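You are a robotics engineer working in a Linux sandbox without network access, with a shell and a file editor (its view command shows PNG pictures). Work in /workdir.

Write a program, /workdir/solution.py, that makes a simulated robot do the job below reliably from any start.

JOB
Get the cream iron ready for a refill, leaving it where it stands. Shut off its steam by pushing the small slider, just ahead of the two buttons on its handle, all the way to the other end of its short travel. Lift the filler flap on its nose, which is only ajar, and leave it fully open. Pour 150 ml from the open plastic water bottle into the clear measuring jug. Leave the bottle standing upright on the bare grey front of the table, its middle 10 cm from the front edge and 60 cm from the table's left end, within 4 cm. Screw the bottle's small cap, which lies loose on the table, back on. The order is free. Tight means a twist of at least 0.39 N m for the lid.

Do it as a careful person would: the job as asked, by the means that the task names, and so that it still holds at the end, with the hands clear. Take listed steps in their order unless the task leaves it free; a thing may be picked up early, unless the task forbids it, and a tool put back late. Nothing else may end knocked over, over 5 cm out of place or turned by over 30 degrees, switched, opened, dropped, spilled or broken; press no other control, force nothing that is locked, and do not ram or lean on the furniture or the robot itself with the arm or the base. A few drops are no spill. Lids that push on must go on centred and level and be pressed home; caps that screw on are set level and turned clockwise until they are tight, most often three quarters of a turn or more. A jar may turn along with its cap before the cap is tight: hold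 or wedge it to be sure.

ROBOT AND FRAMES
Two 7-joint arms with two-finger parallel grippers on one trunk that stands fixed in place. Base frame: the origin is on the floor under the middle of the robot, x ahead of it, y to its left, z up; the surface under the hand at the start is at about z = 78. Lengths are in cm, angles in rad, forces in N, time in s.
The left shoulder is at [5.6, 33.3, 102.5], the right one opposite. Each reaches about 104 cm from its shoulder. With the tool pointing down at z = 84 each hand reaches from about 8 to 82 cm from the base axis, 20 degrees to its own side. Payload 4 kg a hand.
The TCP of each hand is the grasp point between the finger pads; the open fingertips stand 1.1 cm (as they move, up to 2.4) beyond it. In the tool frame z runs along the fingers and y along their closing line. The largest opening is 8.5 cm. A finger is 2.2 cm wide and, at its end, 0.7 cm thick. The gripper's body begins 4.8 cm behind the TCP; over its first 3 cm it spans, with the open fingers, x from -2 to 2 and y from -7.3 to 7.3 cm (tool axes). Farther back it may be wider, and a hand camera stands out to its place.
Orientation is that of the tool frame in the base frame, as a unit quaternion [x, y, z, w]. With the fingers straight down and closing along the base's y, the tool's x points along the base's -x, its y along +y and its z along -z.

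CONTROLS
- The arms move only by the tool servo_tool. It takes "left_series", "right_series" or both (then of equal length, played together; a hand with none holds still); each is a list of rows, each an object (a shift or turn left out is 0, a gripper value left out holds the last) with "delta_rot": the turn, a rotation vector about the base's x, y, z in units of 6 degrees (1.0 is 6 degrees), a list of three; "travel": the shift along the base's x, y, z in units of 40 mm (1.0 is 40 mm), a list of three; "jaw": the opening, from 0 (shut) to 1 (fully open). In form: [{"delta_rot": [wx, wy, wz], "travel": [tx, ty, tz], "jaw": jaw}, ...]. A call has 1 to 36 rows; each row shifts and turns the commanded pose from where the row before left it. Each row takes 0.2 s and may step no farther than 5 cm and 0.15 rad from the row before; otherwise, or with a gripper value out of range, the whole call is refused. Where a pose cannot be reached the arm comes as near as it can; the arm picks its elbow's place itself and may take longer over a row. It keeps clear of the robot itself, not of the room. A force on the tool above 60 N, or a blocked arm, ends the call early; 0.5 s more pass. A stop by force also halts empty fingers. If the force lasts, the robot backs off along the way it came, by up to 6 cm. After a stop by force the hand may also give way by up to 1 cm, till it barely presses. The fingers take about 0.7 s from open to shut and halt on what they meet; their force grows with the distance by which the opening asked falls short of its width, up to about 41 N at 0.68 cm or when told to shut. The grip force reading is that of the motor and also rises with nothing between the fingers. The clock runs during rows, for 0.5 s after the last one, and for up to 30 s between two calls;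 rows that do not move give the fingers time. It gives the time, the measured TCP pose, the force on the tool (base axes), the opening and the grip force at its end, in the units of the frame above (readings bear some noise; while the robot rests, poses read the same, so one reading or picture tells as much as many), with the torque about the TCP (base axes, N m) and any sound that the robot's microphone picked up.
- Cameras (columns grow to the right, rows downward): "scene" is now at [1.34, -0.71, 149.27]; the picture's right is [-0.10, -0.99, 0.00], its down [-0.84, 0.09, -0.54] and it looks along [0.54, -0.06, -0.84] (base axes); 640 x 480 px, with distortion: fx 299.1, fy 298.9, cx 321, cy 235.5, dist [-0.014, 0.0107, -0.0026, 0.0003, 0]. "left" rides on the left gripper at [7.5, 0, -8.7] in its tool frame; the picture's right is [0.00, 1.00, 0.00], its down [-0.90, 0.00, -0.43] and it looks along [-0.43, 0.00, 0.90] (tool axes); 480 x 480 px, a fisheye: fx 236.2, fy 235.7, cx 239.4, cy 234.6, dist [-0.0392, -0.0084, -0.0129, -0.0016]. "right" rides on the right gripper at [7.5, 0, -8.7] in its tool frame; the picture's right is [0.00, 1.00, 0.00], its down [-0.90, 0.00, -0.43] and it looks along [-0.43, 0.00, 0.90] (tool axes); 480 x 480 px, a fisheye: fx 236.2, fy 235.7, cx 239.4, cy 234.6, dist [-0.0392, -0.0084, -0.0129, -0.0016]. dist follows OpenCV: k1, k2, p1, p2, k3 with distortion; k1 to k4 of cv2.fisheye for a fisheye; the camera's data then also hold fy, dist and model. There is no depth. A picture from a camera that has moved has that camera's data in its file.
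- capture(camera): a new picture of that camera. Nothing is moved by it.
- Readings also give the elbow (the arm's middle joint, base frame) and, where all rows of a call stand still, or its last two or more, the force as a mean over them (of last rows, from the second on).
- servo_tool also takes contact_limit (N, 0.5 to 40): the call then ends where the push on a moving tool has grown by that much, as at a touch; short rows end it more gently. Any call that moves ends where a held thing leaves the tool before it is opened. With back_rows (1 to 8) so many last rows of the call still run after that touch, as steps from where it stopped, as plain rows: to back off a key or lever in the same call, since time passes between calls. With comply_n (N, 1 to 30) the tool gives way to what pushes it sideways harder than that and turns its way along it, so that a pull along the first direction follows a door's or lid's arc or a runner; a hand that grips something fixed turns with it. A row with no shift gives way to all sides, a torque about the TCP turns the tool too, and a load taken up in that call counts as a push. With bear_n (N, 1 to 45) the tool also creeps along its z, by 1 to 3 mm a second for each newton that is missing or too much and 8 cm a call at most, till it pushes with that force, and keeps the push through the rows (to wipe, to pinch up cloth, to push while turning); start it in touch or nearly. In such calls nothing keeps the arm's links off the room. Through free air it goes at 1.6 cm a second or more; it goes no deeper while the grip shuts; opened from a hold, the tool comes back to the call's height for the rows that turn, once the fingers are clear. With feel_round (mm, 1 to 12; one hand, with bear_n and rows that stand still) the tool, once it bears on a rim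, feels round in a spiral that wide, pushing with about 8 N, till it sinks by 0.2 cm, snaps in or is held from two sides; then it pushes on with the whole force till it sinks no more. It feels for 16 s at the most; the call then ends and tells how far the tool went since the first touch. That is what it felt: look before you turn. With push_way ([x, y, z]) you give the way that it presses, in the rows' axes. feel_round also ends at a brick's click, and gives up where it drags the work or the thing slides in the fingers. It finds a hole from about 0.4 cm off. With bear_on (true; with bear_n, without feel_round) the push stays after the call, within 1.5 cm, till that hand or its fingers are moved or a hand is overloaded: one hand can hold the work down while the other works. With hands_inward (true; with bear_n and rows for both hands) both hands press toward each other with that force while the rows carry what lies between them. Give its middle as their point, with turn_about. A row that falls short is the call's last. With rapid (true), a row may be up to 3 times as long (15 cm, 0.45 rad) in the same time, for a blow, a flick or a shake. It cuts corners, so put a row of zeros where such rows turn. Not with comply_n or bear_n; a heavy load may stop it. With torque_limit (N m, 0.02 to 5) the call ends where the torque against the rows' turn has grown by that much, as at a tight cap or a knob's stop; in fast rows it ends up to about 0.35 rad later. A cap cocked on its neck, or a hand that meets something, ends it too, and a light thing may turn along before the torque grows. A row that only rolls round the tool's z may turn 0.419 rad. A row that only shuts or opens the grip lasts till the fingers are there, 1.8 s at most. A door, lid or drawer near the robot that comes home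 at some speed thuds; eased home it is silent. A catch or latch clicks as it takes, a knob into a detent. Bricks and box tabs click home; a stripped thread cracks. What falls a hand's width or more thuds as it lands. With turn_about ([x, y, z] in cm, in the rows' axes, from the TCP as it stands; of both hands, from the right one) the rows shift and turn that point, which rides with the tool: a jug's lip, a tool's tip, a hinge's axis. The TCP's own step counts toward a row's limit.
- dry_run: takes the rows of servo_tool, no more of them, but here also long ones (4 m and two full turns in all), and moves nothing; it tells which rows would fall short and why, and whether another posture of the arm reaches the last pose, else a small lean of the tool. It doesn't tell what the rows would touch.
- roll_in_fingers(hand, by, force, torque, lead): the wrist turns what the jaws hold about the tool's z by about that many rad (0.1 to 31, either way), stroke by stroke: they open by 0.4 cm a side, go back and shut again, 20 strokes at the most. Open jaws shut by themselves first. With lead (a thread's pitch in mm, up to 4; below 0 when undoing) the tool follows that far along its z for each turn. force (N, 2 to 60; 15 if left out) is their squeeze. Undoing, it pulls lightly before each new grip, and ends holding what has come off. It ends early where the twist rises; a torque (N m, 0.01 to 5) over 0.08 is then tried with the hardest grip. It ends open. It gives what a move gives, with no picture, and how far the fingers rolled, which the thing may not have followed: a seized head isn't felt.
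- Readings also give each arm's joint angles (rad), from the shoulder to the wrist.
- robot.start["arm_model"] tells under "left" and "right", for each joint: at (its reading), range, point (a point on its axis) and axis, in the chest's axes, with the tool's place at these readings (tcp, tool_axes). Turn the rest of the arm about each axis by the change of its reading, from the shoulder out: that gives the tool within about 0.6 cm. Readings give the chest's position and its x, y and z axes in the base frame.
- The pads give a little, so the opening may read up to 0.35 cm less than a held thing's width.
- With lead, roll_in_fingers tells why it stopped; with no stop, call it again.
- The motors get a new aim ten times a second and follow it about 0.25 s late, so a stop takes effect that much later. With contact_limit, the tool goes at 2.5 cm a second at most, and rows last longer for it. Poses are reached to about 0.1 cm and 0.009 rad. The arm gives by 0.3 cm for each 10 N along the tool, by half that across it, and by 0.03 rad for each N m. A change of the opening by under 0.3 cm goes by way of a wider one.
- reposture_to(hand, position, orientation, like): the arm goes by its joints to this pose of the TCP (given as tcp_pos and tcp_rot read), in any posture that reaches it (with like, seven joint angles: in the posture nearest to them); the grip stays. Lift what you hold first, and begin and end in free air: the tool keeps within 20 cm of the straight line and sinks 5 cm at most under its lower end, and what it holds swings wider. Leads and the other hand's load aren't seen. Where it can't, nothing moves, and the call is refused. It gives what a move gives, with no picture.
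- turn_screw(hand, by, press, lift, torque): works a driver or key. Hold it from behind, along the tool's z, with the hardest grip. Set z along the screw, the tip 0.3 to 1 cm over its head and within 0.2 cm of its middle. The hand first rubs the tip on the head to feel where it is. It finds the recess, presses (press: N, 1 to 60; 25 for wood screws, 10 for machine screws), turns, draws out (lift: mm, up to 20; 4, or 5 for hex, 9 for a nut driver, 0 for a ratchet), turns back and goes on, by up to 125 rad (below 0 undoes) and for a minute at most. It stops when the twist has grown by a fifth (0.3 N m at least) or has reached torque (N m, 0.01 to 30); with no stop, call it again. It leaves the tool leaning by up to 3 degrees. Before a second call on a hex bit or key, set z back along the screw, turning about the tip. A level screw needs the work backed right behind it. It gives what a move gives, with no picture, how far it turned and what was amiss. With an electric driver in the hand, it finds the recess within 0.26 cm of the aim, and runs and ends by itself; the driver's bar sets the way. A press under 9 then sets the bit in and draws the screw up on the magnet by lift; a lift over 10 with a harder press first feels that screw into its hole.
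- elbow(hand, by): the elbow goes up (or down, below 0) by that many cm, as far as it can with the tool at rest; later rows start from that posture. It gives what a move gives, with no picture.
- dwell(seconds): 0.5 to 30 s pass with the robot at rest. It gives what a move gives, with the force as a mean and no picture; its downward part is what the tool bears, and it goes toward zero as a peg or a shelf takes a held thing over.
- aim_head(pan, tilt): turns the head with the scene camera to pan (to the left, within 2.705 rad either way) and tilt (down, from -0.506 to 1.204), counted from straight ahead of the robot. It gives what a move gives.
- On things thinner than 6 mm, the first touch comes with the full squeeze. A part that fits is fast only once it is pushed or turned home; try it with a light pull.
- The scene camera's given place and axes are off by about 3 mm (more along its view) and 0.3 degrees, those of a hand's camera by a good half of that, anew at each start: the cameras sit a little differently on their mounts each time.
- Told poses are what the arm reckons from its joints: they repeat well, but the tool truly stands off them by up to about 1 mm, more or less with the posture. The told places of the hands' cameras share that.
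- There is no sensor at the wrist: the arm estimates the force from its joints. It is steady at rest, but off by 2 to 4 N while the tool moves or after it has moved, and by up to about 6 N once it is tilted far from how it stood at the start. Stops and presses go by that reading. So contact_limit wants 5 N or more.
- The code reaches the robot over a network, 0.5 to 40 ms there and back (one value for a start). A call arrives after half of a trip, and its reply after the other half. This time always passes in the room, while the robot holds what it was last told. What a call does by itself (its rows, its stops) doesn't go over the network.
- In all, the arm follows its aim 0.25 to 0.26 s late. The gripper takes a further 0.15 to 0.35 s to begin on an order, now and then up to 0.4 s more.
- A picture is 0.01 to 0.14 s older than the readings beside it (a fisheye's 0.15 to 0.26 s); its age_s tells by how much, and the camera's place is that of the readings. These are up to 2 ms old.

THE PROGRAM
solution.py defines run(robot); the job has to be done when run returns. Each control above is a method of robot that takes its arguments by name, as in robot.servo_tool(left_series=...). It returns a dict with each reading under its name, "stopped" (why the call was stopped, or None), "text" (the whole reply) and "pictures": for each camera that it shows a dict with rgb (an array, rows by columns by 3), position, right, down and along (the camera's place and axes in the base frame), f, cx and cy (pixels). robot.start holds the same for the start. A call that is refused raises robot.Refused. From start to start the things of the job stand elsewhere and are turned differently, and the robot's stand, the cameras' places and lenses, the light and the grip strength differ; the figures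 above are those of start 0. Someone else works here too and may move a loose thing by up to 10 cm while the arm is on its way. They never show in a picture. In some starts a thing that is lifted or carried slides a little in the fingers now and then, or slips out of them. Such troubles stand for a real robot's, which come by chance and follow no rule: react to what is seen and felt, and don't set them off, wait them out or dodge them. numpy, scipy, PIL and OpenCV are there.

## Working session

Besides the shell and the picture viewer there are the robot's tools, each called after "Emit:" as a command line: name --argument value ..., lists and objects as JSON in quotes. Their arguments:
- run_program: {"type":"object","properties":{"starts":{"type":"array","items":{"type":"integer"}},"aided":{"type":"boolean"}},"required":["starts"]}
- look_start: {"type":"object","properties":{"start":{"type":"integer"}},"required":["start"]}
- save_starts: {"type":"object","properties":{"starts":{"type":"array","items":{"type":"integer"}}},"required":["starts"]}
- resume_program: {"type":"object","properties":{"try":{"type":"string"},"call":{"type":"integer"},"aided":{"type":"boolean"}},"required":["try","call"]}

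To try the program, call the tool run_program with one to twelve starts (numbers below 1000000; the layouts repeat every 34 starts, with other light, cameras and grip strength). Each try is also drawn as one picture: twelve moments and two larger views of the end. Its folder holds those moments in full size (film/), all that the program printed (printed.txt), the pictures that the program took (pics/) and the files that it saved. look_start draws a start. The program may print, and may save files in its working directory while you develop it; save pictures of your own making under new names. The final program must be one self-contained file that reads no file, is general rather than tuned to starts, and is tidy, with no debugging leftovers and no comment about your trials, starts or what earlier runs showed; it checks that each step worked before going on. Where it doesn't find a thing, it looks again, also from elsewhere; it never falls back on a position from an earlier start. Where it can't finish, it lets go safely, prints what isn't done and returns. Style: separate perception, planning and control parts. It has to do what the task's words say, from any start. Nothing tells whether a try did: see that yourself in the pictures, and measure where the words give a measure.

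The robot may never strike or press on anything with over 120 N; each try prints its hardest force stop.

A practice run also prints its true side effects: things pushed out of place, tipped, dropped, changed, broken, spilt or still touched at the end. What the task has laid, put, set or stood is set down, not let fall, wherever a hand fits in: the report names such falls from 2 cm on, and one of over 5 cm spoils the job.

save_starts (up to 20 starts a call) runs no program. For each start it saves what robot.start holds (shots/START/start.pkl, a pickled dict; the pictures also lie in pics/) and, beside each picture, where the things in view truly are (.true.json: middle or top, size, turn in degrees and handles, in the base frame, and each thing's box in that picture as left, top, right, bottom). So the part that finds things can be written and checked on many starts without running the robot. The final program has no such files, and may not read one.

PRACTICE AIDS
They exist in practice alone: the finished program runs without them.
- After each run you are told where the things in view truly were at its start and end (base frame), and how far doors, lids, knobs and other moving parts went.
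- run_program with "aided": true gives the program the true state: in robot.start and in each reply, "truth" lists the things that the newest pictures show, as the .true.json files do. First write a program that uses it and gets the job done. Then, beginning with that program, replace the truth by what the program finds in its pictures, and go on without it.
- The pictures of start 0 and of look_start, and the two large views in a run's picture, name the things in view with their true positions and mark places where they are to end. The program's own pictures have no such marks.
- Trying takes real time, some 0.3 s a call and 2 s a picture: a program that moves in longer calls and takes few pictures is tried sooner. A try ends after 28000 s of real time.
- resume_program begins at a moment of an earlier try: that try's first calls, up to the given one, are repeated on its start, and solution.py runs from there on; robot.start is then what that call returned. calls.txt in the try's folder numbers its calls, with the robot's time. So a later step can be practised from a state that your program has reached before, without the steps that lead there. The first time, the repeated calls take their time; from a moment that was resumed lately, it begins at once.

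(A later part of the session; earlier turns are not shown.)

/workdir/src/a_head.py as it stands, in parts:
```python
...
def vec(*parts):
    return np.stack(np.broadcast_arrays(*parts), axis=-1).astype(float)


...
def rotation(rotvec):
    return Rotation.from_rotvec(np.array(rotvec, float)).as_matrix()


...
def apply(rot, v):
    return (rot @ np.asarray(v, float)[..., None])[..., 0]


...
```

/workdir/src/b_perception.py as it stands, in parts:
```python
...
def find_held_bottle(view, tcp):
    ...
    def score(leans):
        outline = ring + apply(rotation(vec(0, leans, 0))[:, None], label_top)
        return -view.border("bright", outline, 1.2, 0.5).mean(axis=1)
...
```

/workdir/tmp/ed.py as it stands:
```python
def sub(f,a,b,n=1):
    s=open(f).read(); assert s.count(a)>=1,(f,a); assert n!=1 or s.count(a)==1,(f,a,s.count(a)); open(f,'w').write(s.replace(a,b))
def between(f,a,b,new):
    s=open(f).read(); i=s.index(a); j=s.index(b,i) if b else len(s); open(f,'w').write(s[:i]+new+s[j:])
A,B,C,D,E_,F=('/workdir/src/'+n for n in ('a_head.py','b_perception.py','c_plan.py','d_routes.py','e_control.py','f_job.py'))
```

```bash
cd /workdir; cat tmp/p.py tmp/b7.py exp/dev.py
```

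```text
import pickle,sys,types,time,json,glob,os
from PIL import Image
m=types.ModuleType('sol'); sys.modules['sol']=m
exec(compile(''.join(open('/workdir/src/'+f).read() for f in sorted(os.listdir('/workdir/src')) if f.endswith('.py')),'all.py','exec'),m.__dict__)
globals().update({k:v for k,v in m.__dict__.items() if not k.startswith('__')})
np.set_printoptions(precision=2,suppress=True,linewidth=170)
def raw(f): return pickle.load(open(f,'rb'))
def pose(st,h): return np.array(st[h+'_tcp_pos']),Rotation.from_quat(st[h+'_tcp_rot']).as_matrix()
_mount={}
def mount(start,h):
    if (start,h) not in _mount:
        st=raw(f'/workdir/shots/{start}/start.pkl'); _mount[start,h]=find_mount(View(st['pictures'][h]),*pose(st,h))
    return _mount[start,h]
def load(f,cal=True):
    d=raw(f); p=d['pic']; sh=None
    if p.get('model')=='fisheye' and cal:
        h=min(HANDS,key=lambda h:norm(pose(d['st'],h)[0]+pose(d['st'],h)[1]@vec(7.5,0,-8.8)-p['position']))
        e=d.get('mount',{}).get(h)
        if e is None: e=mount(int(f.split('start')[1].split('/')[0]),h)
        sh=pose(d['st'],h)[0]+pose(d['st'],h)[1]@e
    v=View(p,sh); v.st=d['st']; return v
def rect(cam,o,a,b,ra,rb,k,grid=1,lab=1,img=None):
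    s=np.arange(ra[0],ra[1],1/k); t=np.arange(rb[1],rb[0],-1/k)
    uv=cam.project(o+s[None,:,None]*a+t[:,None,None]*b)
    im=np.clip(cv2.remap(cam.rgb if img is None else img,uv,None,cv2.INTER_CUBIC),0,255).astype(np.uint8); ov=im.copy()
    if grid:
        for g in np.arange(np.ceil(ra[0]/grid)*grid,ra[1],grid):
            x=int(round((g-ra[0])*k)); cv2.line(ov,(x,0),(x,len(t)),(255,0,0),1)
        for g in np.arange(np.ceil(rb[0]/grid)*grid,rb[1],grid):
            y=int(round((rb[1]-g)*k)); cv2.line(ov,(0,y),(len(s),y),(255,0,0),1)
        im=cv2.addWeighted(im,0.75,ov,0.25,0)
        for g in np.arange(np.ceil(ra[0]/grid/lab)*grid*lab,ra[1],grid*lab): cv2.putText(im,f'{g:g}',(int((g-ra[0])*k)+1,12),0,0.4,(255,255,0),1)
        for g in np.arange(np.ceil(rb[0]/grid/lab)*grid*lab,rb[1],grid*lab): cv2.putText(im,f'{g:g}',(1,int((rb[1]-g)*k)-2),0,0.4,(255,255,0),1)
    return im
def crop(v,centre,half,k,outlines=(),pts=None,img=None):
    c=np.round(v.project(centre)).astype(int); src=np.clip(v.rgb if img is None else img,0,255).astype(np.uint8)
    if src.ndim==2: src=np.dstack([src]*3)
    M=np.array([[k,0,k*(half-c[0])],[0,k,k*(half-c[1])]],float); im=cv2.warpAffine(src,M,(int(2*half*k),)*2,flags=cv2.INTER_CUBIC)
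    for o in outlines:
        for a,b in (v.project(o.reshape(-1,2,3))-c+half)*k: cv2.circle(im,tuple(np.round((a+b)/2).astype(int).tolist()),1,(255,0,0),-1)
    if pts is not None:
        for a in (v.project(pts.reshape(-1,3))-c+half)*k: cv2.circle(im,tuple(np.round(a).astype(int).tolist()),1,(0,255,0),-1)
    return im
def save(f,rows):
    R=[]
    for r in rows:
        h=max(i.shape[0] for i in r); R.append(np.hstack([np.pad(i,((0,h-i.shape[0]),(0,0),(0,0))) for i in r]))
    w=max(i.shape[1] for i in R); Image.fromarray(np.vstack([np.pad(i,((0,0),(0,w-i.shape[1]),(0,0))) for i in R])).save(f)
def things(start): return {t['name']:t for t in json.load(open(f'/workdir/shots/{start}/pics/000_scene.true.json'))['things']}
def S_of(s):
    T=things(s); off=np.array(T['bare front of the table']['top'])-vec(37,-6,78); return vec(75.1,2.02,91.5)+off
IA=bearing(deg(25.6)); IL=np.cross(UP,IA)
def truth_of(s):
    T={}
    for c in('left','right','scene'): T.update({t['name']:t for t in json.load(open(f'/workdir/shots/{s}/pics/000_{c}.true.json'))['things']})
    off=np.array(T['bare front of the table']['top'])-vec(37,-6,78); jy=deg(T['measuring jug']['yaw']); fz=lambda n: flat(np.array(T[n]['centre']))+78*UP
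    return dict(corner=vec(22,60,78)+off,bottle=fz('water bottle'),jug=fz('measuring jug')-1.5*bearing(jy),handle=jy,cap=vec(34,22,78)+off,slider=vec(75.1,2.02,91.5)+off)
def asif(v,h,tcp,tool):
    import copy; p,R=pose(v.st,h); w=copy.copy(v); w.pos=tcp+tool@((v.pos-p)@R); w.axes=tool@R.T@v.axes; return w
class R0:
    def __init__(s,st): s.start=st
def planner(c,sc,h,q,rng,extra=[]):
    o=OTHER[h]; ce,r=c.arms[o].spheres(q[o][None])
    return Planner(c.arms[h],sc.obstacles()+extra+[('other',balls(ce[0],r+0.5)),('robot',cylinder(c.arms[o].shoulder,7,110)),('own',cylinder(c.arms[h].shoulder,5.5,92))],sc.clutter(),q[h],rng)
def setup(s,seed=0):
    c=Controller(R0(raw(f'/workdir/shots/{s}/start.pkl'))); T=truth_of(s); rng=np.random.default_rng(seed)
    sc=Scene(Table(T['corner'],0),T['bottle'],T['jug'],T['handle'],T['cap'],Iron(T['slider'],deg(25.6)))
    q={h:c.posture(h) for h in HANDS}
    for h in HANDS: q[h]=planner(c,sc,h,q,rng).search([park_stage(h)],count=150).postures[0]
    return c,sc,q,rng
def explain(P,p):
    print(round(p.cost),{k:round(float(v),1) for k,v in p.choice.items()})
    for q,l in zip(p.postures,sum(p.parts,[])):
        ce,r=P.arm.spheres(q[None],l.opening,l.load); o=[]
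        for n,d in P.obstacles:
            e=0 if n in l.gone else FIRST_HAND_SPHERE if n in l.near else None
            g=(d(ce[:,:e])-r[:e])[0]
            if len(g) and g.min()<4.5: o.append(f'{n}:{g.argmin()}:{g.min():.1f}')
        print('  ',l.pos.round(0),q.round(1),'strain',P.arm.strain(q[None]).round(1),'cost',P.cost(q[None],l,0.8).round(1),*o)
exec(open('/workdir/tmp/p.py').read())
def hv(f):
    v=load(f); h=f.split('_')[-1][:-4]; p,R=pose(v.st,h); n=Grip.nominal()
    return v.carried(n.frame@R.T,p,10.5*UP).unsqueezed(),p,R,v.st,h
for run in sys.argv[1:]:
    print(run); t=time.time()
    for f in sorted(glob.glob(f'runs/{run}/p*.pkl')):
        ch=raw(f)['chain']
        if ch[0]!='held_bottle': continue
        v,p,R,st,h=hv(f); r=find_held_bottle(v,10.5*UP); T={x['name']:x for x in st['truth']}.get('water bottle')
        n=Grip.nominal(); up=(n.frame@R.T)@UP
        if r is None: print('  None',f); continue
        foot,ax=r; ring=foot+RING_HEIGHT*ax; tr=''
        if T: tr=f"true mid {n.frame@R.T@(np.array(T['centre'])-p)} tilt {T['tilt']} hand {np.degrees(np.arccos(up[2])):.1f}"
        key=f"ring {ring} lean {np.degrees(ax[0]):4.1f} mid {(foot+10.65*ax-10.5*UP)[[0,2]]}"
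        print(' ',f[-14:-4],ch[3][:8].ljust(8),st[h+'_grip_width'],key,tr)


# ---- dev only
import pickle as _pk, sys as _sys, time as _tm
np.set_printoptions(precision=2, suppress=True, linewidth=200)
_D = {"n": 0, "job": None, "t0": _tm.time(), "f": None, "truth": {}}
def _log(*a):
    c = _D["job"].control if _D["job"] else None
    with open("log.txt", "a") as f:
        print(f"[{c.readings['clock'] if c else 0:6.1f} {_tm.time() - _D['t0']:5.0f}]", *a, file=f)
def _fmt(v):
    if isinstance(v, (float, np.floating)): return f"{v:.3f}"
    if isinstance(v, Iron): return f"Iron({v.origin},{np.degrees(v.heading):.1f})"
    return str(v)
_accepted = accepted
def accepted(found, score, least):
    f = _sys._getframe(1); name = f.f_code.co_name
    if name == "search_table": name = f.f_back.f_code.co_name
    _log("  ", name, _fmt(found), f"score {score:.2f}/{least}", "" if score >= least else "REJECTED")
    return _accepted(found, score, least)
_look = Eyes.look
def _look2(self, camera):
    view = _look(self, camera); r = self.control.readings
    f = _sys._getframe(1); chain = []
    while f and len(chain) < 4: chain.append(f.f_code.co_name); f = f.f_back
    name = f"p{_D['n']:03d}_{camera}"; _D["n"] += 1
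    _pk.dump({"pic": r["pictures"][camera], "st": {k: v for k, v in r.items() if k not in ("pictures", "arm_model")}, "mount": dict(self.mounts), "chain": chain}, open(name + ".pkl", "wb"))
    T = {t["name"]: t for t in r.get("truth") or []}; out = []
    for k, short in (("water bottle", "B"), ("measuring jug", "J"), ("lid", "C")):
        if k in T:
            v = (T[k]["centre"], T[k]["tilt"], T[k]["yaw"] if short == "J" else "")
            if _D["truth"].get(k) != v: out.append(f"{short}{v}")
            _D["truth"][k] = v
    for k in ("iron's steam slider", "iron's filler flap"):
        if k in T and _D["truth"].get(k) != T[k].get("now"): out.append(f"{k[7:]}={T[k].get('now')}"); _D["truth"][k] = T[k].get("now")
    _log(name, "<".join(c for c in chain if c not in ("<listcomp>", "look_all", "attempt", "run")), *out)
    return view
Eyes.look = _look2
_held = Eyes.held_bottle
def _held2(self, hand):
    g, v = _held(self, hand); n = Grip.nominal()
    _log("   grip foot", n.frame @ g.foot, "lean", np.degrees(turn_between(g.frame, n.frame)[1]).round(2))
    return g, v
Eyes.held_bottle = _held2
_call = Controller.call
def _call2(self, name, **kw):
    r = _call(self, name, **kw)
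    if name not in ("capture", "dwell", "aim_head"):
        h = kw.get("hand") or ("left" if "left_series" in kw else "right"); R = self.readings
        extra = [l for l in r["text"].split("\n") if not l.startswith(("left", "right", "chest", "head", "clock", "stopped", "truth"))]
        _log(name[:6], h[0], len(kw.get(h + "_series", [])), np.array(R[h + "_tcp_pos"]), "w", R[h + "_grip_width"], "F", np.array(R[h + "_ft_force"]), "q", np.array(R[h + "_joint angles"]).round(1), r["stopped"] or "", *[e[:150] for e in extra if e])
    return r
Controller.call = _call2
_search = Planner.search
def _search2(self, route, pose=None, hint=None, count=500):
    t = _tm.process_time(); p = _search(self, route, pose, hint, count)
    _log("PLAN", self.arm.hand, [b.__qualname__.split(".")[0] for _, b in route], count, f"{_tm.process_time() - t:.1f}s", p and (round(p.cost), {k: round(float(v), 2) for k, v in p.choice.items()}))
    if p and len(p.postures) > 1:
        for q, l in zip(p.postures, sum(p.parts, [])): _log("       leg", l.pos.round(1), q.round(1))
    return p
Planner.search = _search2
_tip = Job.tip_bottle
def _tip2(self, way, tilt, *a):
    _log("TIP", np.degrees(tilt).round(2), "keeps", volume_kept(tilt).round(1), "way", round(way, 2), *a); return _tip(self, way, tilt, *a)
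Job.tip_bottle = _tip2
_mw = Job.measure_water
def _mw2(self, *a):
    v = _mw(self, *a); _log("VOLUME", round(v, 1)); return v
Job.measure_water = _mw2
_print = print
def print(*a, **k):
    if "file" not in k: _log("PRINT", *a)
    _print(*a, **k)
def run(robot):
    job = _D["job"] = Job(robot)
    job.run()
    _log("END")
    if robot.start.get("truth"):
        try: _peek_jug(job)
        except StepFailed as e: _log("peek failed", e)
def _peek_jug(job):
    jug = job.scene.jug
    def build(_, heading, roll):
        rot = tool_frame(heading, deg(12), np.sign(roll) * deg(80))
        low = jug + 8.5 * UP - 14 * bearing(heading) - 3.0 * flat(rot[..., 0])
        return [Leg(hovering(low), rot), Leg(low, rot)], 0
    plan = job.mover.begin(job.mover.best([(h, [({"heading": (-np.pi, np.pi), "roll": (-1, 1)}, build)]) for h in HANDS]))
    job.mover.follow(plan.hand, plan.parts[0][1:])
    job.eyes.look(plan.hand)
    job.mover.follow(plan.hand, plan.parts[0][:1])
```

```bash
cd /workdir; export OMP_NUM_THREADS=1; python3 - <<'E'
exec(open('tmp/ed.py').read())
sub(B,"apply(rotation(vec(0, leans, 0))[:, None], label_top)","apply(rotation(vec(0, leans[:, 0], 0))[:, None, None], label_top)")
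E
time python3 tmp/b7.py 011_start30 011_start32 011_start12 2>&1 | cut -c1-170
```

```text
011_start30
  /p009_left take_bot 6.04 ring [ 0.2  -0.14 19.98] lean  0.2 mid [0.17 0.18] true mid [0.25 0.03 0.12] tilt 0 hand 0.4
  /p010_left take_bot 6.04 ring [ 0.16 -0.12 19.99] lean -0.3 mid [0.21 0.19] true mid [0.33 0.   0.03] tilt 1 hand 0.0
  /p011_left measure_ 6.04 ring [ 0.16 -0.13 19.99] lean -0.2 mid [0.19 0.19] true mid [0.3  0.04 0.02] tilt 2 hand 2.0
  /p012_left measure_ 6.04 ring [ 0.18 -0.16 19.97] lean  0.2 mid [0.15 0.17] true mid [0.28 0.03 0.1 ] tilt 5 hand 5.3
  /p022_left take_bot 5.96 ring [ 0.2  -0.04 19.99] lean -0.5 mid [0.28 0.19] true mid [0.35 0.06 0.2 ] tilt 0 hand 0.2
  /p023_left take_bot 5.96 ring [ 0.2  -0.04 20.  ] lean -0.5 mid [0.28 0.2 ] true mid [0.38 0.03 0.11] tilt 0 hand 0.1
  /p024_left measure_ 5.96 ring [ 0.18 -0.04 20.  ] lean -0.7 mid [0.3 0.2] true mid [0.38 0.03 0.11] tilt 0 hand 0.1
  /p025_left measure_ 5.96 ring [ 0.2  -0.04 20.  ] lean -0.5 mid [0.28 0.2 ] true mid [0.38 0.03 0.11] tilt 0 hand 0.1
  /p029_left carry    5.96 ring [ 0.14 -0.05 20.01] lean -1.0 mid [0.3  0.21] true mid [0.38 0.02 0.14] tilt 0 hand 0.2
  /p033_left carry    5.96 ring [ 0.12 -0.05 20.01] lean -1.2 mid [0.32 0.21] true mid [ 0.37 -0.03  0.16] tilt 0 hand 0.2
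  /p037_left tip_bott 5.96 ring [ 0.1  -0.07 20.  ] lean -1.2 mid [0.3 0.2] true mid [ 0.41 -0.15  0.13] tilt 68 hand 67.9
  /p041_left measure_ 5.92 ring [ 0.2  -0.08 20.01] lean -0.9 mid [0.34 0.21] true mid [0.44 0.02 0.11] tilt 0 hand 0.3
  /p042_left measure_ 5.92 ring [ 0.2  -0.07 20.  ] lean -0.9 mid [0.34 0.2 ] true mid [0.44 0.02 0.11] tilt 0 hand 0.3
  /p043_left tip_bott 5.92 ring [ 0.12 -0.09 20.  ] lean -1.7 mid [0.39 0.2 ] true mid [ 0.41 -0.07  0.12] tilt 68 hand 67.8
  /p047_left measure_ 5.88 ring [ 0.2  -0.07 20.  ] lean -1.0 mid [0.36 0.2 ] true mid [ 0.49 -0.03  0.09] tilt 0 hand 0.4
  /p048_left measure_ 5.88 ring [ 0.2  -0.07 20.  ] lean -1.0 mid [0.36 0.2 ] true mid [ 0.49 -0.03  0.09] tilt 0 hand 0.4
  /p049_left carry    5.88 ring [ 0.2  -0.07 20.  ] lean -1.0 mid [0.36 0.2 ] true mid [ 0.49 -0.03  0.09] tilt 0 hand 0.4
  /p050_left carry    5.88 ring [ 0.2  -0.08 20.  ] lean -1.0 mid [0.36 0.2 ] true mid [0.49 0.04 0.19] tilt 1 hand 0.5
  /p051_left carry    5.88 ring [ 0.16 -0.09 19.99] lean -1.3 mid [0.38 0.19] true mid [0.42 0.01 0.1 ] tilt 1 hand 0.8
011_start32
  /p009_left take_bot 5.89 ring [ 0.04 -0.03 19.99] lean -0.7 mid [0.15 0.19] true mid [ 0.24 -0.03  0.07] tilt 0 hand 0.2
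  /p010_left take_bot 5.89 ring [ 0.02 -0.04 19.98] lean -0.8 mid [0.15 0.18] true mid [ 0.23 -0.03  0.12] tilt 0 hand 0.1
  /p011_left measure_ 5.89 ring [ 0.02 -0.02 19.99] lean -1.0 mid [0.19 0.19] true mid [ 0.22 -0.06  0.11] tilt 0 hand 0.3
  /p012_left measure_ 5.89 ring [ 0.06 -0.01 19.98] lean -0.6 mid [0.15 0.18] true mid [0.2  0.01 0.13] tilt 3 hand 3.0
  /p013_left measure_ 5.89 ring [ 0.02 -0.04 20.  ] lean -1.0 mid [0.19 0.2 ] true mid [ 0.3  -0.05  0.06] tilt 0 hand 0.1
  /p014_left measure_ 5.89 ring [-0.22 -0.02 19.57] lean -1.7 mid [ 0.06 -0.23] true mid [ 0.18  0.   -0.27] tilt 4 hand 3.3
  /p015_left measure_ 5.89 ring [-0.22 -0.02 19.56] lean -1.8 mid [ 0.08 -0.24] true mid [ 0.18 -0.01 -0.33] tilt 0 hand 0.8
  /p016_left measure_ 5.89 ring [-0.22 -0.02 19.56] lean -1.8 mid [ 0.08 -0.24] true mid [ 0.18 -0.01 -0.33] tilt 0 hand 0.8
  /p020_left carry    5.89 ring [-0.16 -0.03 19.58] lean -1.6 mid [ 0.1  -0.22] true mid [ 0.19 -0.05 -0.33] tilt 1 hand 1.6
  /p024_left carry    5.89 ring [-0.2  -0.02 19.58] lean -1.9 mid [ 0.12 -0.21] true mid [ 0.09  0.01 -0.34] tilt 0 hand 1.2
  /p034_left take_bot 6.04 ring [ 0.08  0.03 20.09] lean -0.7 mid [0.19 0.29] true mid [ 0.2  -0.01  0.22] tilt 0 hand 0.3
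  /p035_left take_bot 6.04 ring [ 0.08  0.03 20.09] lean -0.7 mid [0.19 0.29] true mid [0.18 0.04 0.17] tilt 1 hand 0.8
  /p036_left measure_ 6.04 ring [ 0.08  0.02 20.09] lean -0.6 mid [0.17 0.29] true mid [0.17 0.02 0.18] tilt 0 hand 0.2
  /p037_left measure_ 6.04 ring [ 0.1   0.02 20.09] lean -0.4 mid [0.17 0.29] true mid [0.17 0.02 0.18] tilt 0 hand 0.2
  /p047_left take_bot 6.04 ring [ 0.2   0.   19.99] lean -0.3 mid [0.25 0.19] true mid [ 0.28 -0.04  0.13] tilt 0 hand 0.4
  /p048_left take_bot 6.04 ring [ 0.18 -0.01 19.99] lean -0.5 mid [0.26 0.19] true mid [ 0.27 -0.03  0.11] tilt 0 hand 0.3
  /p049_left measure_ 6.04 ring [ 0.18  0.01 19.99] lean -0.5 mid [0.26 0.19] true mid [ 0.27 -0.03  0.1 ] tilt 0 hand 0.3
  /p050_left measure_ 6.04 ring [ 0.18  0.01 19.99] lean -0.5 mid [0.26 0.19] true mid [ 0.27 -0.03  0.11] tilt 0 hand 0.3
  /p060_left take_bot 5.92 ring [-0.04  0.02 20.06] lean -0.8 mid [0.09 0.26] true mid [ 0.07 -0.01  0.12] tilt 0 hand 0.3
  /p061_left take_bot 5.92 ring [-0.04  0.01 20.06] lean -0.8 mid [0.09 0.26] true mid [0.1  0.03 0.16] tilt 1 hand 0.4
  /p062_left measure_ 5.92 ring [-0.02  0.02 20.06] lean -0.7 mid [0.09 0.26] true mid [0.1  0.04 0.15] tilt 1 hand 0.4
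  /p063_left measure_ 5.92 ring [-0.06  0.01 20.06] lean -1.0 mid [0.11 0.26] true mid [0.1  0.04 0.15] tilt 1 hand 0.4
  /p073_left take_bot 5.89 ring [-0.14  0.01 20.05] lean -1.2 mid [0.05 0.25] true mid [ 0.06 -0.03  0.09] tilt 0 hand 0.2
  /p074_left take_bot 5.89 ring [-0.14  0.   20.05] lean -1.3 mid [0.07 0.25] true mid [ 0.05 -0.04  0.12] tilt 0 hand 0.1
  /p075_left carry    5.89 ring [-0.14  0.   20.05] lean -1.3 mid [0.07 0.25] true mid [ 0.05 -0.04  0.12] tilt 0 hand 0.1
  /p076_left carry    5.89 ring [-0.08 -0.01 20.05] lean -0.6 mid [0.02 0.25] true mid [0.1  0.   0.15] tilt 0 hand 0.1
  /p077_left carry    5.89 ring [-0.06 -0.01 20.05] lean -0.4 mid [-0.    0.25] true mid [ 0.06 -0.04  0.16] tilt 1 hand 0.5
011_start12
  p009_right take_bot 6.01 ring [ 0.42 -0.04 19.76] lean -0.2 mid [ 0.44 -0.04] true mid [ 0.55 -0.04  0.14] tilt 0 hand 0.2
  p010_right take_bot 6.01 ring [ 0.48 -0.02 19.77] lean  0.2 mid [ 0.45 -0.03] true mid [ 0.62 -0.12  0.13] tilt 1 hand 0.6
  p011_right measure_ 6.01 ring [ 0.46 -0.01 19.76] lean  0.1 mid [ 0.44 -0.04] true mid [ 0.6  -0.08  0.09] tilt 1 hand 0.6
  p012_right measure_ 6.01 ring [ 0.44 -0.03 19.76] lean -0.1 mid [ 0.46 -0.04] true mid [ 0.6  -0.09  0.09] tilt 1 hand 0.6
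  p016_right carry    6.01 ring [ 0.5   0.   19.78] lean  0.6 mid [ 0.41 -0.02] true mid [ 0.52 -0.08 -0.06] tilt 1 hand 0.9
  p020_right carry    6.01 ring [ 0.44  0.   19.77] lean  0.2 mid [ 0.41 -0.03] true mid [ 0.43 -0.03 -0.14] tilt 0 hand 0.2
  p024_right tip_bott 6.01 ring [ 0.36 -0.05 19.76] lean -0.5 mid [ 0.45 -0.04] true mid [ 0.47 -0.02 -0.11] tilt 68 hand 68.0
  p028_right measure_ 6.01 ring [ 0.52 -0.01 19.78] lean  0.6 mid [ 0.43 -0.02] true mid [ 0.5   0.02 -0.11] tilt 0 hand 0.3
  p029_right measure_ 6.01 ring [ 0.56  0.   19.78] lean  0.9 mid [ 0.41 -0.02] true mid [ 0.5   0.03 -0.14] tilt 1 hand 0.9
  p030_right tip_bott 6.01 ring [ 0.4  -0.04 19.76] lean  0.1 mid [ 0.39 -0.04] true mid [ 0.46 -0.05 -0.19] tilt 68 hand 67.6
  p034_right measure_ 5.96 ring [ 0.5  -0.02 19.74] lean  0.1 mid [ 0.48 -0.06] true mid [ 0.53  0.03 -0.18] tilt 1 hand 0.8
  p035_right measure_ 5.96 ring [ 0.5  -0.02 19.75] lean  0.1 mid [ 0.48 -0.05] true mid [ 0.53  0.06 -0.1 ] tilt 0 hand 0.3
  p036_right carry    5.96 ring [ 0.5  -0.01 19.75] lean  0.1 mid [ 0.48 -0.05] true mid [ 0.55  0.02 -0.11] tilt 1 hand 0.7
  p037_right carry    5.92 ring [ 0.46 -0.02 19.74] lean -0.2 mid [ 0.5  -0.06] true mid [ 0.51 -0.06 -0.1 ] tilt 1 hand 1.0
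  p038_right carry    5.92 ring [ 0.42 -0.02 19.74] lean -0.6 mid [ 0.52 -0.06] true mid [ 0.55 -0.05 -0.07] tilt 0 hand 0.3
real	0m14.089s
user	0m9.622s
sys	0m0.717s
```

```bash
cd /workdir; grep -n -A70 "PLAN.*pick_stage" runs/011_start24/log.txt | grep -v " leg " | cut -c1-230 | sed -n 1,110p
```

```text
177:[ 151.3   638] PLAN right ['pick_stage', 'screw_stage'] 500 2.2s (4, {'heading': 1.48, 'inward': 3.7, 'turn': -0.0})
187-[ 151.3   638] PLAN right ['fetch_stage'] 500 0.3s (2, {'heading': 2.27})
191:[ 151.3   640] PLAN left ['pick_stage', 'screw_stage'] 500 2.1s (5, {'heading': 1.36, 'inward': 0.0, 'turn': 0.0})
201-[ 158.7   649] repost r 0 [ 50.61 -14.49 118.11] w 8.5 F [ 1.4 -0.7  0.6] q [ 0.5  0.3  0.2  1.1 -0.1  1.6  0.5] 
202-[ 160.9   653] repost r 0 [ 36.97  19.   105.95] w 8.5 F [ 0.7 -2.6  1.3] q [ 1.   0.8  0.   0.7 -0.   1.7  0.5] 
203-[ 161.9   655] p040_right pick_cap<cap_bottle
204-[ 161.9   655]    find_cap [38.84 22.01 78.  ] score 0.68/0.42 
205-[ 164.7   659] servo_ r 10 [38.75 22.01 87.02] w 8.5 F [ 0.4 -2.6  0.1] q [ 1.   0.9  0.   0.9 -0.   1.3  0.5] 
206-[ 165.7   661] p041_right pick_cap<cap_bottle
207-[ 165.7   661]    find_cap [38.96 22.01 78.  ] score 0.64/0.42 
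208-[ 166.9   662] servo_ r 1 [38.84 22.   86.98] w 5.04 F [ 0.1 -2.4  0.5] q [ 1.   0.9  0.   0.9 -0.   1.3  0.5] 
209-[ 168.2   664] servo_ r 4 [38.9  22.02 83.44] w 5.0 F [ 1.  -2.1  0.1] q [ 1.   1.   0.   1.  -0.   1.2  0.5] 
210-[ 169.2   667] p042_right pick_cap<cap_bottle
211-[ 169.2   667]    find_cap [38.96 22.04 78.  ] score 0.64/0.42 
212-[ 171.0   669] servo_ r 6 [38.96 22.02 80.44] w 5.0 F [-0.5 -1.4 -1. ] q [ 1.   1.   0.   1.  -0.   1.1  0.5] 
213-[ 172.3   672] servo_ r 1 [38.97 22.02 80.46] w 3.11 F [-0.3 -1.  -0.9] q [ 1.   1.   0.   1.  -0.   1.1  0.5] 
214-[ 173.6   675] servo_ r 4 [39.02 22.04 81.99] w 3.11 F [ 0.  -1.7  0.4] q [ 1.   1.   0.   1.  -0.   1.2  0.5] 
215-[ 174.7   678] p043_right held_cap<pick_cap<cap_bottle C([39.0, 22.0, 80.1], 0, '')
216-[ 174.7   678]    find_raised_cap [39.01 22.22 79.69] score 0.62/0.3 
217-[ 176.1   682] servo_ r 4 [38.83 22.19 87.05] w 3.11 F [ 1.  -1.2 -0.4] q [ 1.   0.9  0.   0.9 -0.   1.3  0.5] 
218-[ 179.4   689] servo_ r 14 [ 37.51   9.94 107.12] w 3.11 F [-0.5 -0.5 -0.5] q [ 1.   0.5  0.   1.  -0.   1.6  0.6] 
219-[ 181.3   693] servo_ r 7 [ 36.31   0.06 107.16] w 3.11 F [-0.7 -2.  -0.5] q [ 0.9  0.3  0.   1.4 -0.   1.4  0.7] 
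220-[ 182.3   696] p044_right held_cap<cap_bottle C([36.3, 0.1, 105.3], 0, '')
221-[ 182.3   696]    find_raised_cap [ 36.32   0.09 104.65] score 0.62/0.3 
222-[ 182.3   697] PLAN left ['fetch_stage'] 500 0.4s (2, {'heading': -2.24})
226-[ 186.0   704] repost l 0 [ 44.57  37.58 116.45] w 8.5 F [0.5 1.3 0.3] q [-1.   0.2 -0.5  1.5  2.6 -1.6 -1.6] 
227-[ 188.3   708] repost l 0 [ 51.02  23.58 112.72] w 8.5 F [ 0.1  1.3 -1.8] q [-0.7  0.8 -0.7  1.3  2.4 -1.7 -1.3] 
228-[ 189.8   711] repost l 0 [ 44.37  10.14 110.  ] w 8.5 F [ 1.5  1.2 -1.2] q [-0.4  1.  -0.8  1.3  2.5 -1.7 -1.2] 
229-[ 190.8   715] p045_left grasp_bottle<cap_bottle
230-[ 190.8   715]    find_bottle [36.44  0.11 78.  ] score 0.83/0.5 
231-[ 193.6   720] servo_ l 11 [43.21  8.61 90.98] w 8.5 F [ 0.8 -0.1  0. ] q [-0.4  1.3 -0.7  1.4  2.7 -1.5 -0.9] 
232-[ 194.6   723] p046_left grasp_bottle<cap_bottle
233-[ 194.6   723]    find_bottle [36.37 -0.02 78.  ] score 0.89/0.5 
234-[ 197.7   729] servo_ l 12 [36.38 -0.09 89.51] w 8.5 F [-0.1  2.2 -1.3] q [-0.3  1.3 -0.8  1.6  2.6 -1.2 -0.8] 
235-[ 198.7   732] p047_left grasp_bottle<cap_bottle
236-[ 198.7   732]    find_ring [36.46  0.1  98.03] score 0.73/0.4 
237-[ 200.6   736] servo_ l 1 [36.41 -0.03 89.55] w 6.05 F [0.4 1.9 2.3] q [-0.3  1.3 -0.8  1.6  2.6 -1.2 -0.8] 
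238-[ 201.7   739] servo_ r 3 [ 36.4   -0.07 105.77] w 3.11 F [-0.5 -0.7 -0.6] q [ 0.8  0.3  0.   1.4 -0.   1.4  0.7] 
239-[ 202.7   743] p048_right find_rim<seat_cap<cap_bottle B([36.4, -0.1, 88.7], 0, '') C([36.4, -0.1, 104.0], 0, '')
240-[ 202.7   744] p049_left find_rim<seat_cap<cap_bottle
241-[ 202.7   744]    find_neck [36.39 -0.04 98.05] score 0.52/0.3 
242-[ 204.8   749] servo_ r 7 [ 36.43  -0.02 102.91] w 3.11 F [ 0.9 -1.6 -0.3] q [ 0.8  0.4  0.   1.5 -0.   1.3  0.7] 
243-[ 205.8   753] p050_right held_cap<seat_cap<cap_bottle C([36.4, 0.0, 101.1], 0, '')
244-[ 205.8   754] p051_left held_cap<seat_cap<cap_bottle
245-[ 205.8   754]    find_raised_cap [ 36.47   0.05 100.57] score 0.46/0.3 
246-[ 207.2   757] servo_ r 4 [ 36.34  -0.06 102.09] w 3.11 F [-1.2 -1.7  0.3] q [ 0.8  0.4  0.   1.5 -0.   1.3  0.7] 
247-[ 224.8   805] servo_ r 3 [ 36.8   -0.04 101.15] w 3.11 F [-6.7  2.   7.2] q [ 0.8  0.4 -0.   1.5 -0.   1.3  0.7]  the right tool went since the first touch: [0.44, 0.01, 0.03]
248-[ 225.8   809] p052_right held_cap<seat_cap<cap_bottle B([36.6, -0.1, 88.7], 1, '') C([36.8, 0.0, 99.3], 1, '')
249-[ 225.8   810] p053_left held_cap<seat_cap<cap_bottle
250-[ 225.8   810]    find_raised_cap [36.76  0.   98.79] score 0.37/0.3 
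251-[ 229.5   820] servo_ r 10 [ 36.77  -0.11 101.  ] w 3.11 F [-6.5 -0.1  6.6] q [ 1.1  0.4  0.4  1.5 -0.2  1.3 -1.3] 
252-[ 230.6   824] p054_right held_cap<tighten_cap<cap_bottle C([36.8, -0.1, 99.2], 1, '')
253-[ 230.6   825] p055_left held_cap<tighten_cap<cap_bottle
254-[ 230.6   825]    find_raised_cap [36.82 -0.05 98.66] score 0.30/0.3 REJECTED
255-[ 230.6   825] PRINT While screwing the cap on: the cap does not sit level between the fingers.
256-[ 232.2   829] servo_ r 5 [ 36.75  -0.26 105.29] w 3.11 F [ -4.1   0.5 -26.9] q [ 1.1  0.4  0.4  1.4 -0.1  1.4 -1.3] 
257-[ 232.2   829] PRINT While letting go: the right hand did not arrive (out of reach).
258-[ 233.1   831] servo_ l 2 [36.39 -0.32 90.38] w 5.92 F [ 4.  -0.4 27.6] q [-0.3  1.3 -0.8  1.6  2.6 -1.2 -0.8] 
259-[ 234.1   833] servo_ l 4 [36.36 -0.19 90.07] w 5.88 F [ 1.3 -0.2 -2.4] q [-0.3  1.3 -0.8  1.6  2.6 -1.2 -0.8] stopped in row 2 (left hand): the force on the tool changed by as much as was asked; the commanded pose now lies on
260-[ 235.0   836] servo_ l 2 [36.31 -0.15 89.88] w 5.88 F [ 1.8 -1.1  1.7] q [-0.3  1.3 -0.8  1.6  2.6 -1.2 -0.8] 
261-[ 235.7   838] servo_ l 1 [36.24 -0.19 89.78] w 5.88 F [ 2.  -0.5  2.3] q [-0.3  1.3 -0.8  1.6  2.6 -1.2 -0.8] 
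```

```bash
cd /workdir; cat src/d_routes.py
```

```text
# ======================================================================================
# Planning: the scene, the water, and the routes of the job
# ======================================================================================

HOVER = TABLE_TOP + 32.0     # level tools begin and end their routes at this height
PARK = {"left": vec(38, 42, 122), "right": vec(38, -42, 122)}
CARRY = 2.5                  # the open bottle travels this far above the table
GRIP_PITCH = deg(8)
READY_TILT, FULL_TILT = deg(68), deg(93)
POUR_TIME, POUR_SLACK = 4.0, 6.0    # s at the full tilt of each go, and ml that may be missing
POUR_LAG = 15.0              # ml that stay in the bottle, at the least, beyond what its tilt would keep
CAP_DROP = 2.45              # from the TCP down to the held cap's lower edge
CAP_TURN = 2.1               # the first turn of the cap, made by the wrist


@dataclass
class Scene:
    """What is known of the table and the things on it; a thing's place is its foot."""
    table: Table = None
    bottle: np.ndarray = None
    jug: np.ndarray = None
    handle: float = None
    cap: np.ndarray = None
    iron: Iron = None

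    def goal(self):
        return self.table.spot(GOAL_FROM_FRONT, GOAL_FROM_LEFT)

    def frame(self):
        return self.table or Table(vec(18, 56, TABLE_TOP), 0.0)

    def clutter(self):
        return box(self.frame().corner, self.frame().heading, (0, -300, -100), (300, 300, BOTTLE_HEIGHT + 0.5))

    def obstacles(self):
        """The table, its things, and the room beyond its back and its ends, which is taken to be walled."""
        def block(low, high):
            return box(self.frame().corner, self.frame().heading, low, high)
        found = [("table", block((0, -300, -100), (300, 300, 0))),
                 ("cloth", block((32, -300, -100), (300, 300, 1))),
                 ("room", block((TABLE_DEPTH - 14, -300, -100), (300, 300, 10))),
                 ("room", block((TABLE_DEPTH - 1, -300, -100), (300, 300, 300))),
                 ("room", block((-300, 16, -100), (300, 300, 300))),
                 ("room", block((-300, -300, -100), (300, -TABLE_LENGTH - 16, 300))),
                 ("robot", cylinder(vec(-5, 0, 0), 6, 170)), ("robot", balls(vec(-2, 0, 150)[None], 12)),
                 ("robot", box(np.zeros(3), 0, (-30, -100, 0), (30, 100, 75)))]
        if self.bottle is not None:
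            found += [("bottle", cylinder(self.bottle, BOTTLE_RADIUS, TABLE_TOP + 15)),
                      ("bottle", cylinder(self.bottle, 2.2, TABLE_TOP + BOTTLE_HEIGHT + 0.4))]
        if self.jug is not None:
            top = TABLE_TOP + JUG_RIM[1]
            if self.handle is None:
                found += [("jug", cylinder(self.jug, 7.2, top)), ("jug", cylinder(self.jug, 10.1, top - 0.7))]
            else:
                found += [("jug", cylinder(self.jug + out * bearing(self.handle), radius, top - low))
                          for out, radius, low in ((0, JUG_RIM[0], 0), (-5.2, 2.0, 0), (8.0, 2.3, 0.7))]
        if self.cap is not None:
            found += [("cap", cylinder(self.cap, CAP_RADIUS, TABLE_TOP + CAP_HEIGHT - 0.5))]
        if self.iron is not None:
            found += [("iron", box(self.iron.origin, self.iron.heading, (-20.5, -6.4, -20), (9, 6.4, 1))),
                      ("iron", box(self.iron.origin, self.iron.heading, (2, -2, -20), (6, 2, 3.5))),
                      ("cord", cylinder(self.iron.spot(vec(-16, -3, 0)), 6, self.iron.origin[2] + 4.5))]
        return found


@dataclass
class Grip:
    """How the bottle sits in a hand."""
    foot: np.ndarray     # in the tool frame
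    frame: np.ndarray    # the tool's frame when the bottle is upright and the fingers point along x

    @staticmethod
    def nominal(height=GRIP_HEIGHT):
        frame = tool_frame(0.0, GRIP_PITCH)
        return Grip(-height * UP @ frame, frame)

    def axis(self):
        return UP @ self.frame

    def stand(self, pos, rot):
        """The foot and the heading of the bottle at a pose of the tool."""
        return pos + apply(rot, self.foot), heading_of(apply(rot, self.frame[0]))

    def leg(self, foot, heading, lean=np.eye(3)):
        rot = lean @ rotation(scaled(heading, UP)) @ self.frame
        load = np.array([(*(self.foot + height * self.axis()), radius) for height, radius in
                         ((2.6, 3.0), (6.5, 3.3), (10, 3.3), (13, 3.2), (16, 2.3), (19.5, 1.7))])
        return Leg(foot - apply(rot, self.foot), rot, ("table", "cloth"), 6.4, load, ("bottle",))


def volume_below(level):
    heights = np.arange(BOTTLE_INSIDE[0, 0], BOTTLE_HEIGHT, 0.01)
    return np.pi * (inner_radius(heights[heights < level]) ** 2).sum() * 0.01


def volume_kept(tilts):
    """What the bottle holds when it is tilted so far."""
    heights = np.arange(BOTTLE_INSIDE[0, 0], BOTTLE_HEIGHT, 0.05)
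    radii = inner_radius(heights)
    surface = radii[-1] - (BOTTLE_HEIGHT - heights) / np.tan(np.asarray(tilts)[..., None])
    angles = np.arccos(np.clip(surface / radii, -1, 1))
    return (radii ** 2 * (angles - np.sin(angles) * np.cos(angles))).sum(axis=-1) * 0.05


def tilt_keeping(volume):
    tilts = np.linspace(FULL_TILT, READY_TILT, 200)
    return float(np.interp(volume, volume_kept(tilts), tilts))


def hovering(pos, height=HOVER):
    return flat(pos) + height * UP


def camera_on(target, rot, distance):
    """Where the TCP stands when the hand's camera looks at the target from that distance."""
    return target - apply(rot, vec(7.5, 0, -8.7) + scaled(distance, unit(vec(-0.43, 0, 0.9))))


def park_stage(hand):
    def build(_, heading):
        return [Leg(PARK[hand], tool_frame(heading, deg(70)))], 0
    return {"heading": (-0.1, 0.1)}, build


def look_stage(target, heading):
    def build(_, aside, pitch, distance):
        rot = tool_frame(heading + aside, pitch)
        return [Leg(camera_on(target, rot, distance), rot)], 5 * aside ** 2
    return {"aside": (-0.8, 0.8), "pitch": (0.3, 1.2), "distance": (40, 55)}, build


def withdraw_stage(opening):
    """Back along the fingers, then up and out of the clutter."""
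    def build(last, back, x, y, height):
        behind = last.pos - scaled(back, last.rot[..., 2])
        clear = vec(behind[:, 0] + x, behind[:, 1] + y, np.maximum(behind[:, 2], height))
        legs = [Leg(behind, last.rot, ("bottle", "cap", "table", "cloth", "iron"), opening), Leg(clear, last.rot, (), opening)]
        return legs, 0.3 * np.abs(back - 10) + 0.2 * np.hypot(x, y) + (HOVER - height)
    return {"back": (2, 14), "x": (-12, 12), "y": (-12, 12), "height": (HOVER - 6, HOVER)}, build


# ----------------------------------------------------------------------------------- bottle

def fetch_legs(foot, heading, height=GRIP_HEIGHT):
    """From above and behind, to just short of the standing bottle, to the grip."""
    rot = tool_frame(heading, GRIP_PITCH)
    grip = foot + height * UP
    short = grip - 11 * rot[..., 2]
    return [Leg(hovering(short - 2 * bearing(heading)), rot), Leg(short, rot), Leg(grip, rot, ("bottle",))]


def fetch_stage(foot, height=GRIP_HEIGHT):
    return {"heading": (-np.pi, np.pi)}, lambda _, heading: (fetch_legs(foot, heading, height), 0)


def carry_legs(scene, grip, last, end, turn, bend):
    """By a bent way, low over the table, while the hand turns; with a cost for nearing the table's edge."""
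    start, heading = grip.stand(last.pos, last.rot)
    via = (start + end) / 2 + scaled(bend, unit(np.cross(UP, end - start)))
    legs = [grip.leg(hovering(foot, TABLE_TOP + CARRY), heading + share * turn) for foot, share in ((start, 0), (via, 0.5), (end, 1))]
    inward = ((foot - scene.table.corner) @ bearing(scene.table.heading) for foot in (via, end))
    return legs, np.abs(turn) + 0.1 * np.abs(bend) + sum(4 * np.maximum(0, 5 - depth) for depth in inward)


def tilted_leg(grip, jug, heading, way, tilt):
    """The bottle tilted toward `way`, its lip a little short of the jug's middle and above its rim."""
    lean = rotation(scaled(tilt, np.cross(UP, bearing(way))))
    above = np.interp(tilt, [READY_TILT, FULL_TILT], [6.0, 3.0])
    lip = jug + (JUG_RIM[1] + above) * UP - 1.3 * bearing(way)
    return grip.leg(lip - apply(lean, BOTTLE_HEIGHT * UP + 1.2 * bearing(way)), heading, lean)


def pour_stage(scene, grip):
    """To the jug's side, over it and back. A tilt about the fingers' length is best, as it cannot turn the bottle in them."""
    def build(last, turn, bend, way, apart):
        heading = grip.stand(last.pos, last.rot)[1] + turn
        legs, cost = carry_legs(scene, grip, last, scene.jug - scaled(apart, bearing(heading + way)), turn, bend)
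        tilted = [tilted_leg(grip, scene.jug, heading, heading + way, tilt) for tilt in (READY_TILT, FULL_TILT, READY_TILT)]
        return legs + tilted + legs[-1:], cost + 80 * np.cos(way) ** 2
    return {"turn": (-2.8, 2.8), "bend": (-25, 25), "way": (-1.9, 1.9), "apart": (12.5, 17)}, build


def stand_stage(scene, grip):
    """To the goal, down, and away with the open hand."""
    def build(last, goal_turn, goal_bend, goal_x, goal_y):
        heading, goal = grip.stand(last.pos, last.rot)[1] + goal_turn, scene.goal() + vec(goal_x, goal_y, 0)
        legs, cost = carry_legs(scene, grip, last, goal, goal_turn, goal_bend)
        leave = [replace(leg, gone=("bottle",)) for leg in fetch_legs(goal, heading)[1::-1]]
        return legs + [grip.leg(goal, heading)] + leave, cost + 3 * (goal_x ** 2 + goal_y ** 2)
    return {"goal_turn": (-2.8, 2.8), "goal_bend": (-25, 25), "goal_x": (-1.7, 1.7), "goal_y": (-1.7, 1.7)}, build


# -------------------------------------------------------------------------------------- cap

def downward(heading):
    return tool_frame(heading, np.pi / 2)


def cap_leg(pos, heading, *near):
    return Leg(pos, downward(heading), near, 3.2, np.array([(0, 0, 1.6, 1.6)]), ("cap", "holder"))


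def pick_stage(cap, shoulder):
    """From above, down to the cap, and up with it."""
    def build(_, heading, inward):
        rot = downward(heading)
        hover = hovering(cap + scaled(inward, unit(flat(shoulder - cap))), HOVER - 4)
        legs = [Leg(hover, rot), Leg(cap + 9 * UP, rot, ("cap",)), Leg(cap + CAP_DROP * UP, rot, ("cap", "table", "cloth"), 5.0)]
        return [replace(leg, gone=("holder",)) for leg in legs] + [cap_leg(cap + 9 * UP, heading, "table", "cloth")], 0.2 * inward
    return {"heading": (-np.pi, np.pi), "inward": (0, 20)}, build


def screw_stage(bottle):
    """With the cap to over the bottle's neck, down onto it, and round by the cap's first turn."""
    def build(last, turn):
        heading = heading_of(last.rot[..., 0]) + turn
        neck = bottle + (BOTTLE_HEIGHT + CAP_DROP - 0.6) * UP
        aside = flat(last.pos - bottle)
        legs = [cap_leg(neck + 6 * UP + scaled(np.minimum(10.0, norm(aside)), unit(aside)), heading, "bottle"),
                cap_leg(neck + 6 * UP, heading, "bottle")]
        legs += [Leg(neck, downward(heading - share * CAP_TURN), ("bottle", "holder"), 4.5, gone=("cap",)) for share in (0, 0.5, 1)]
        return legs, np.abs(turn)
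    return {"turn": (-1.5, 1.5)}, build


# ------------------------------------------------------------------------------------- iron

def slider_legs(iron, pitch, push):
    """Two places to look from, then the shut fingertips' lower edge over, behind and against the slider."""
    rot = tool_frame(iron.heading, pitch)
    way = iron.way(SLIDER_WAY)
    behind = iron.origin + 0.3 * np.cross(way, iron.way(vec(0, 1, 0))) - 1.0 * way - apply(rot, vec(-1.1, 0, 2.4))
    middle = iron.spot(vec(1.5, 0, 0))
    return ([Leg(camera_on(middle, rot, 28), rot), Leg(camera_on(middle, rot, 20), rot, ("iron",))]
            + [Leg(pos, rot, ("iron",), 0.0) for pos in (behind + 2 * UP, behind, behind + (1.0 + push) * way)])


def slider_stage(iron):
    return {"pitch": (deg(42), deg(58))}, lambda _, pitch: (slider_legs(iron, pitch, 1.0), 200 * (pitch - deg(50)) ** 2)


# The way of the finger's upper edge under the flap, as distance and slope from the hinge.
FLAP_STROKE = ((8.4, -44), (6.16, -42), (5.2, -28), (4.6, -10), (4.5, 10), (4.5, 30), (4.5, 44))


def flap_legs(iron, side, pitch, aside, last):
    """From the iron's left (side 1) or right, the shut fingers go in ahead of the nose and lift the flap."""
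    rot = tool_frame(iron.heading - side * np.pi / 2 + aside, pitch, side * deg(25))
    edge = apply(rot, vec(1.1, 0.7 * side, 1.4))
    stroke = [iron.spot(HINGE + reach * vec(np.cos(deg(slope)), 0, np.sin(deg(slope)))) - edge
              for reach, slope in FLAP_STROKE + ((4.5, last),)]
    wait = stroke[0] + iron.way(vec(0, 11 * side, 2))
    away = stroke[-1] + iron.way(vec(1.5, 0, -1.5))
    return ([Leg(hovering(wait + iron.way(vec(0, 4 * side, 0))), rot), Leg(wait, rot)]
            + [Leg(pos, rot, ("iron",), 0.0) for pos in stroke + [away, wait]])


def flap_stage(iron, side):
    def build(_, pitch, aside):
        return flap_legs(iron, side, pitch, aside, 52), 300 * (pitch - deg(10)) ** 2 + 300 * aside ** 2
    return {"pitch": (deg(5), deg(18)), "aside": (-0.2, 0.2)}, build
```

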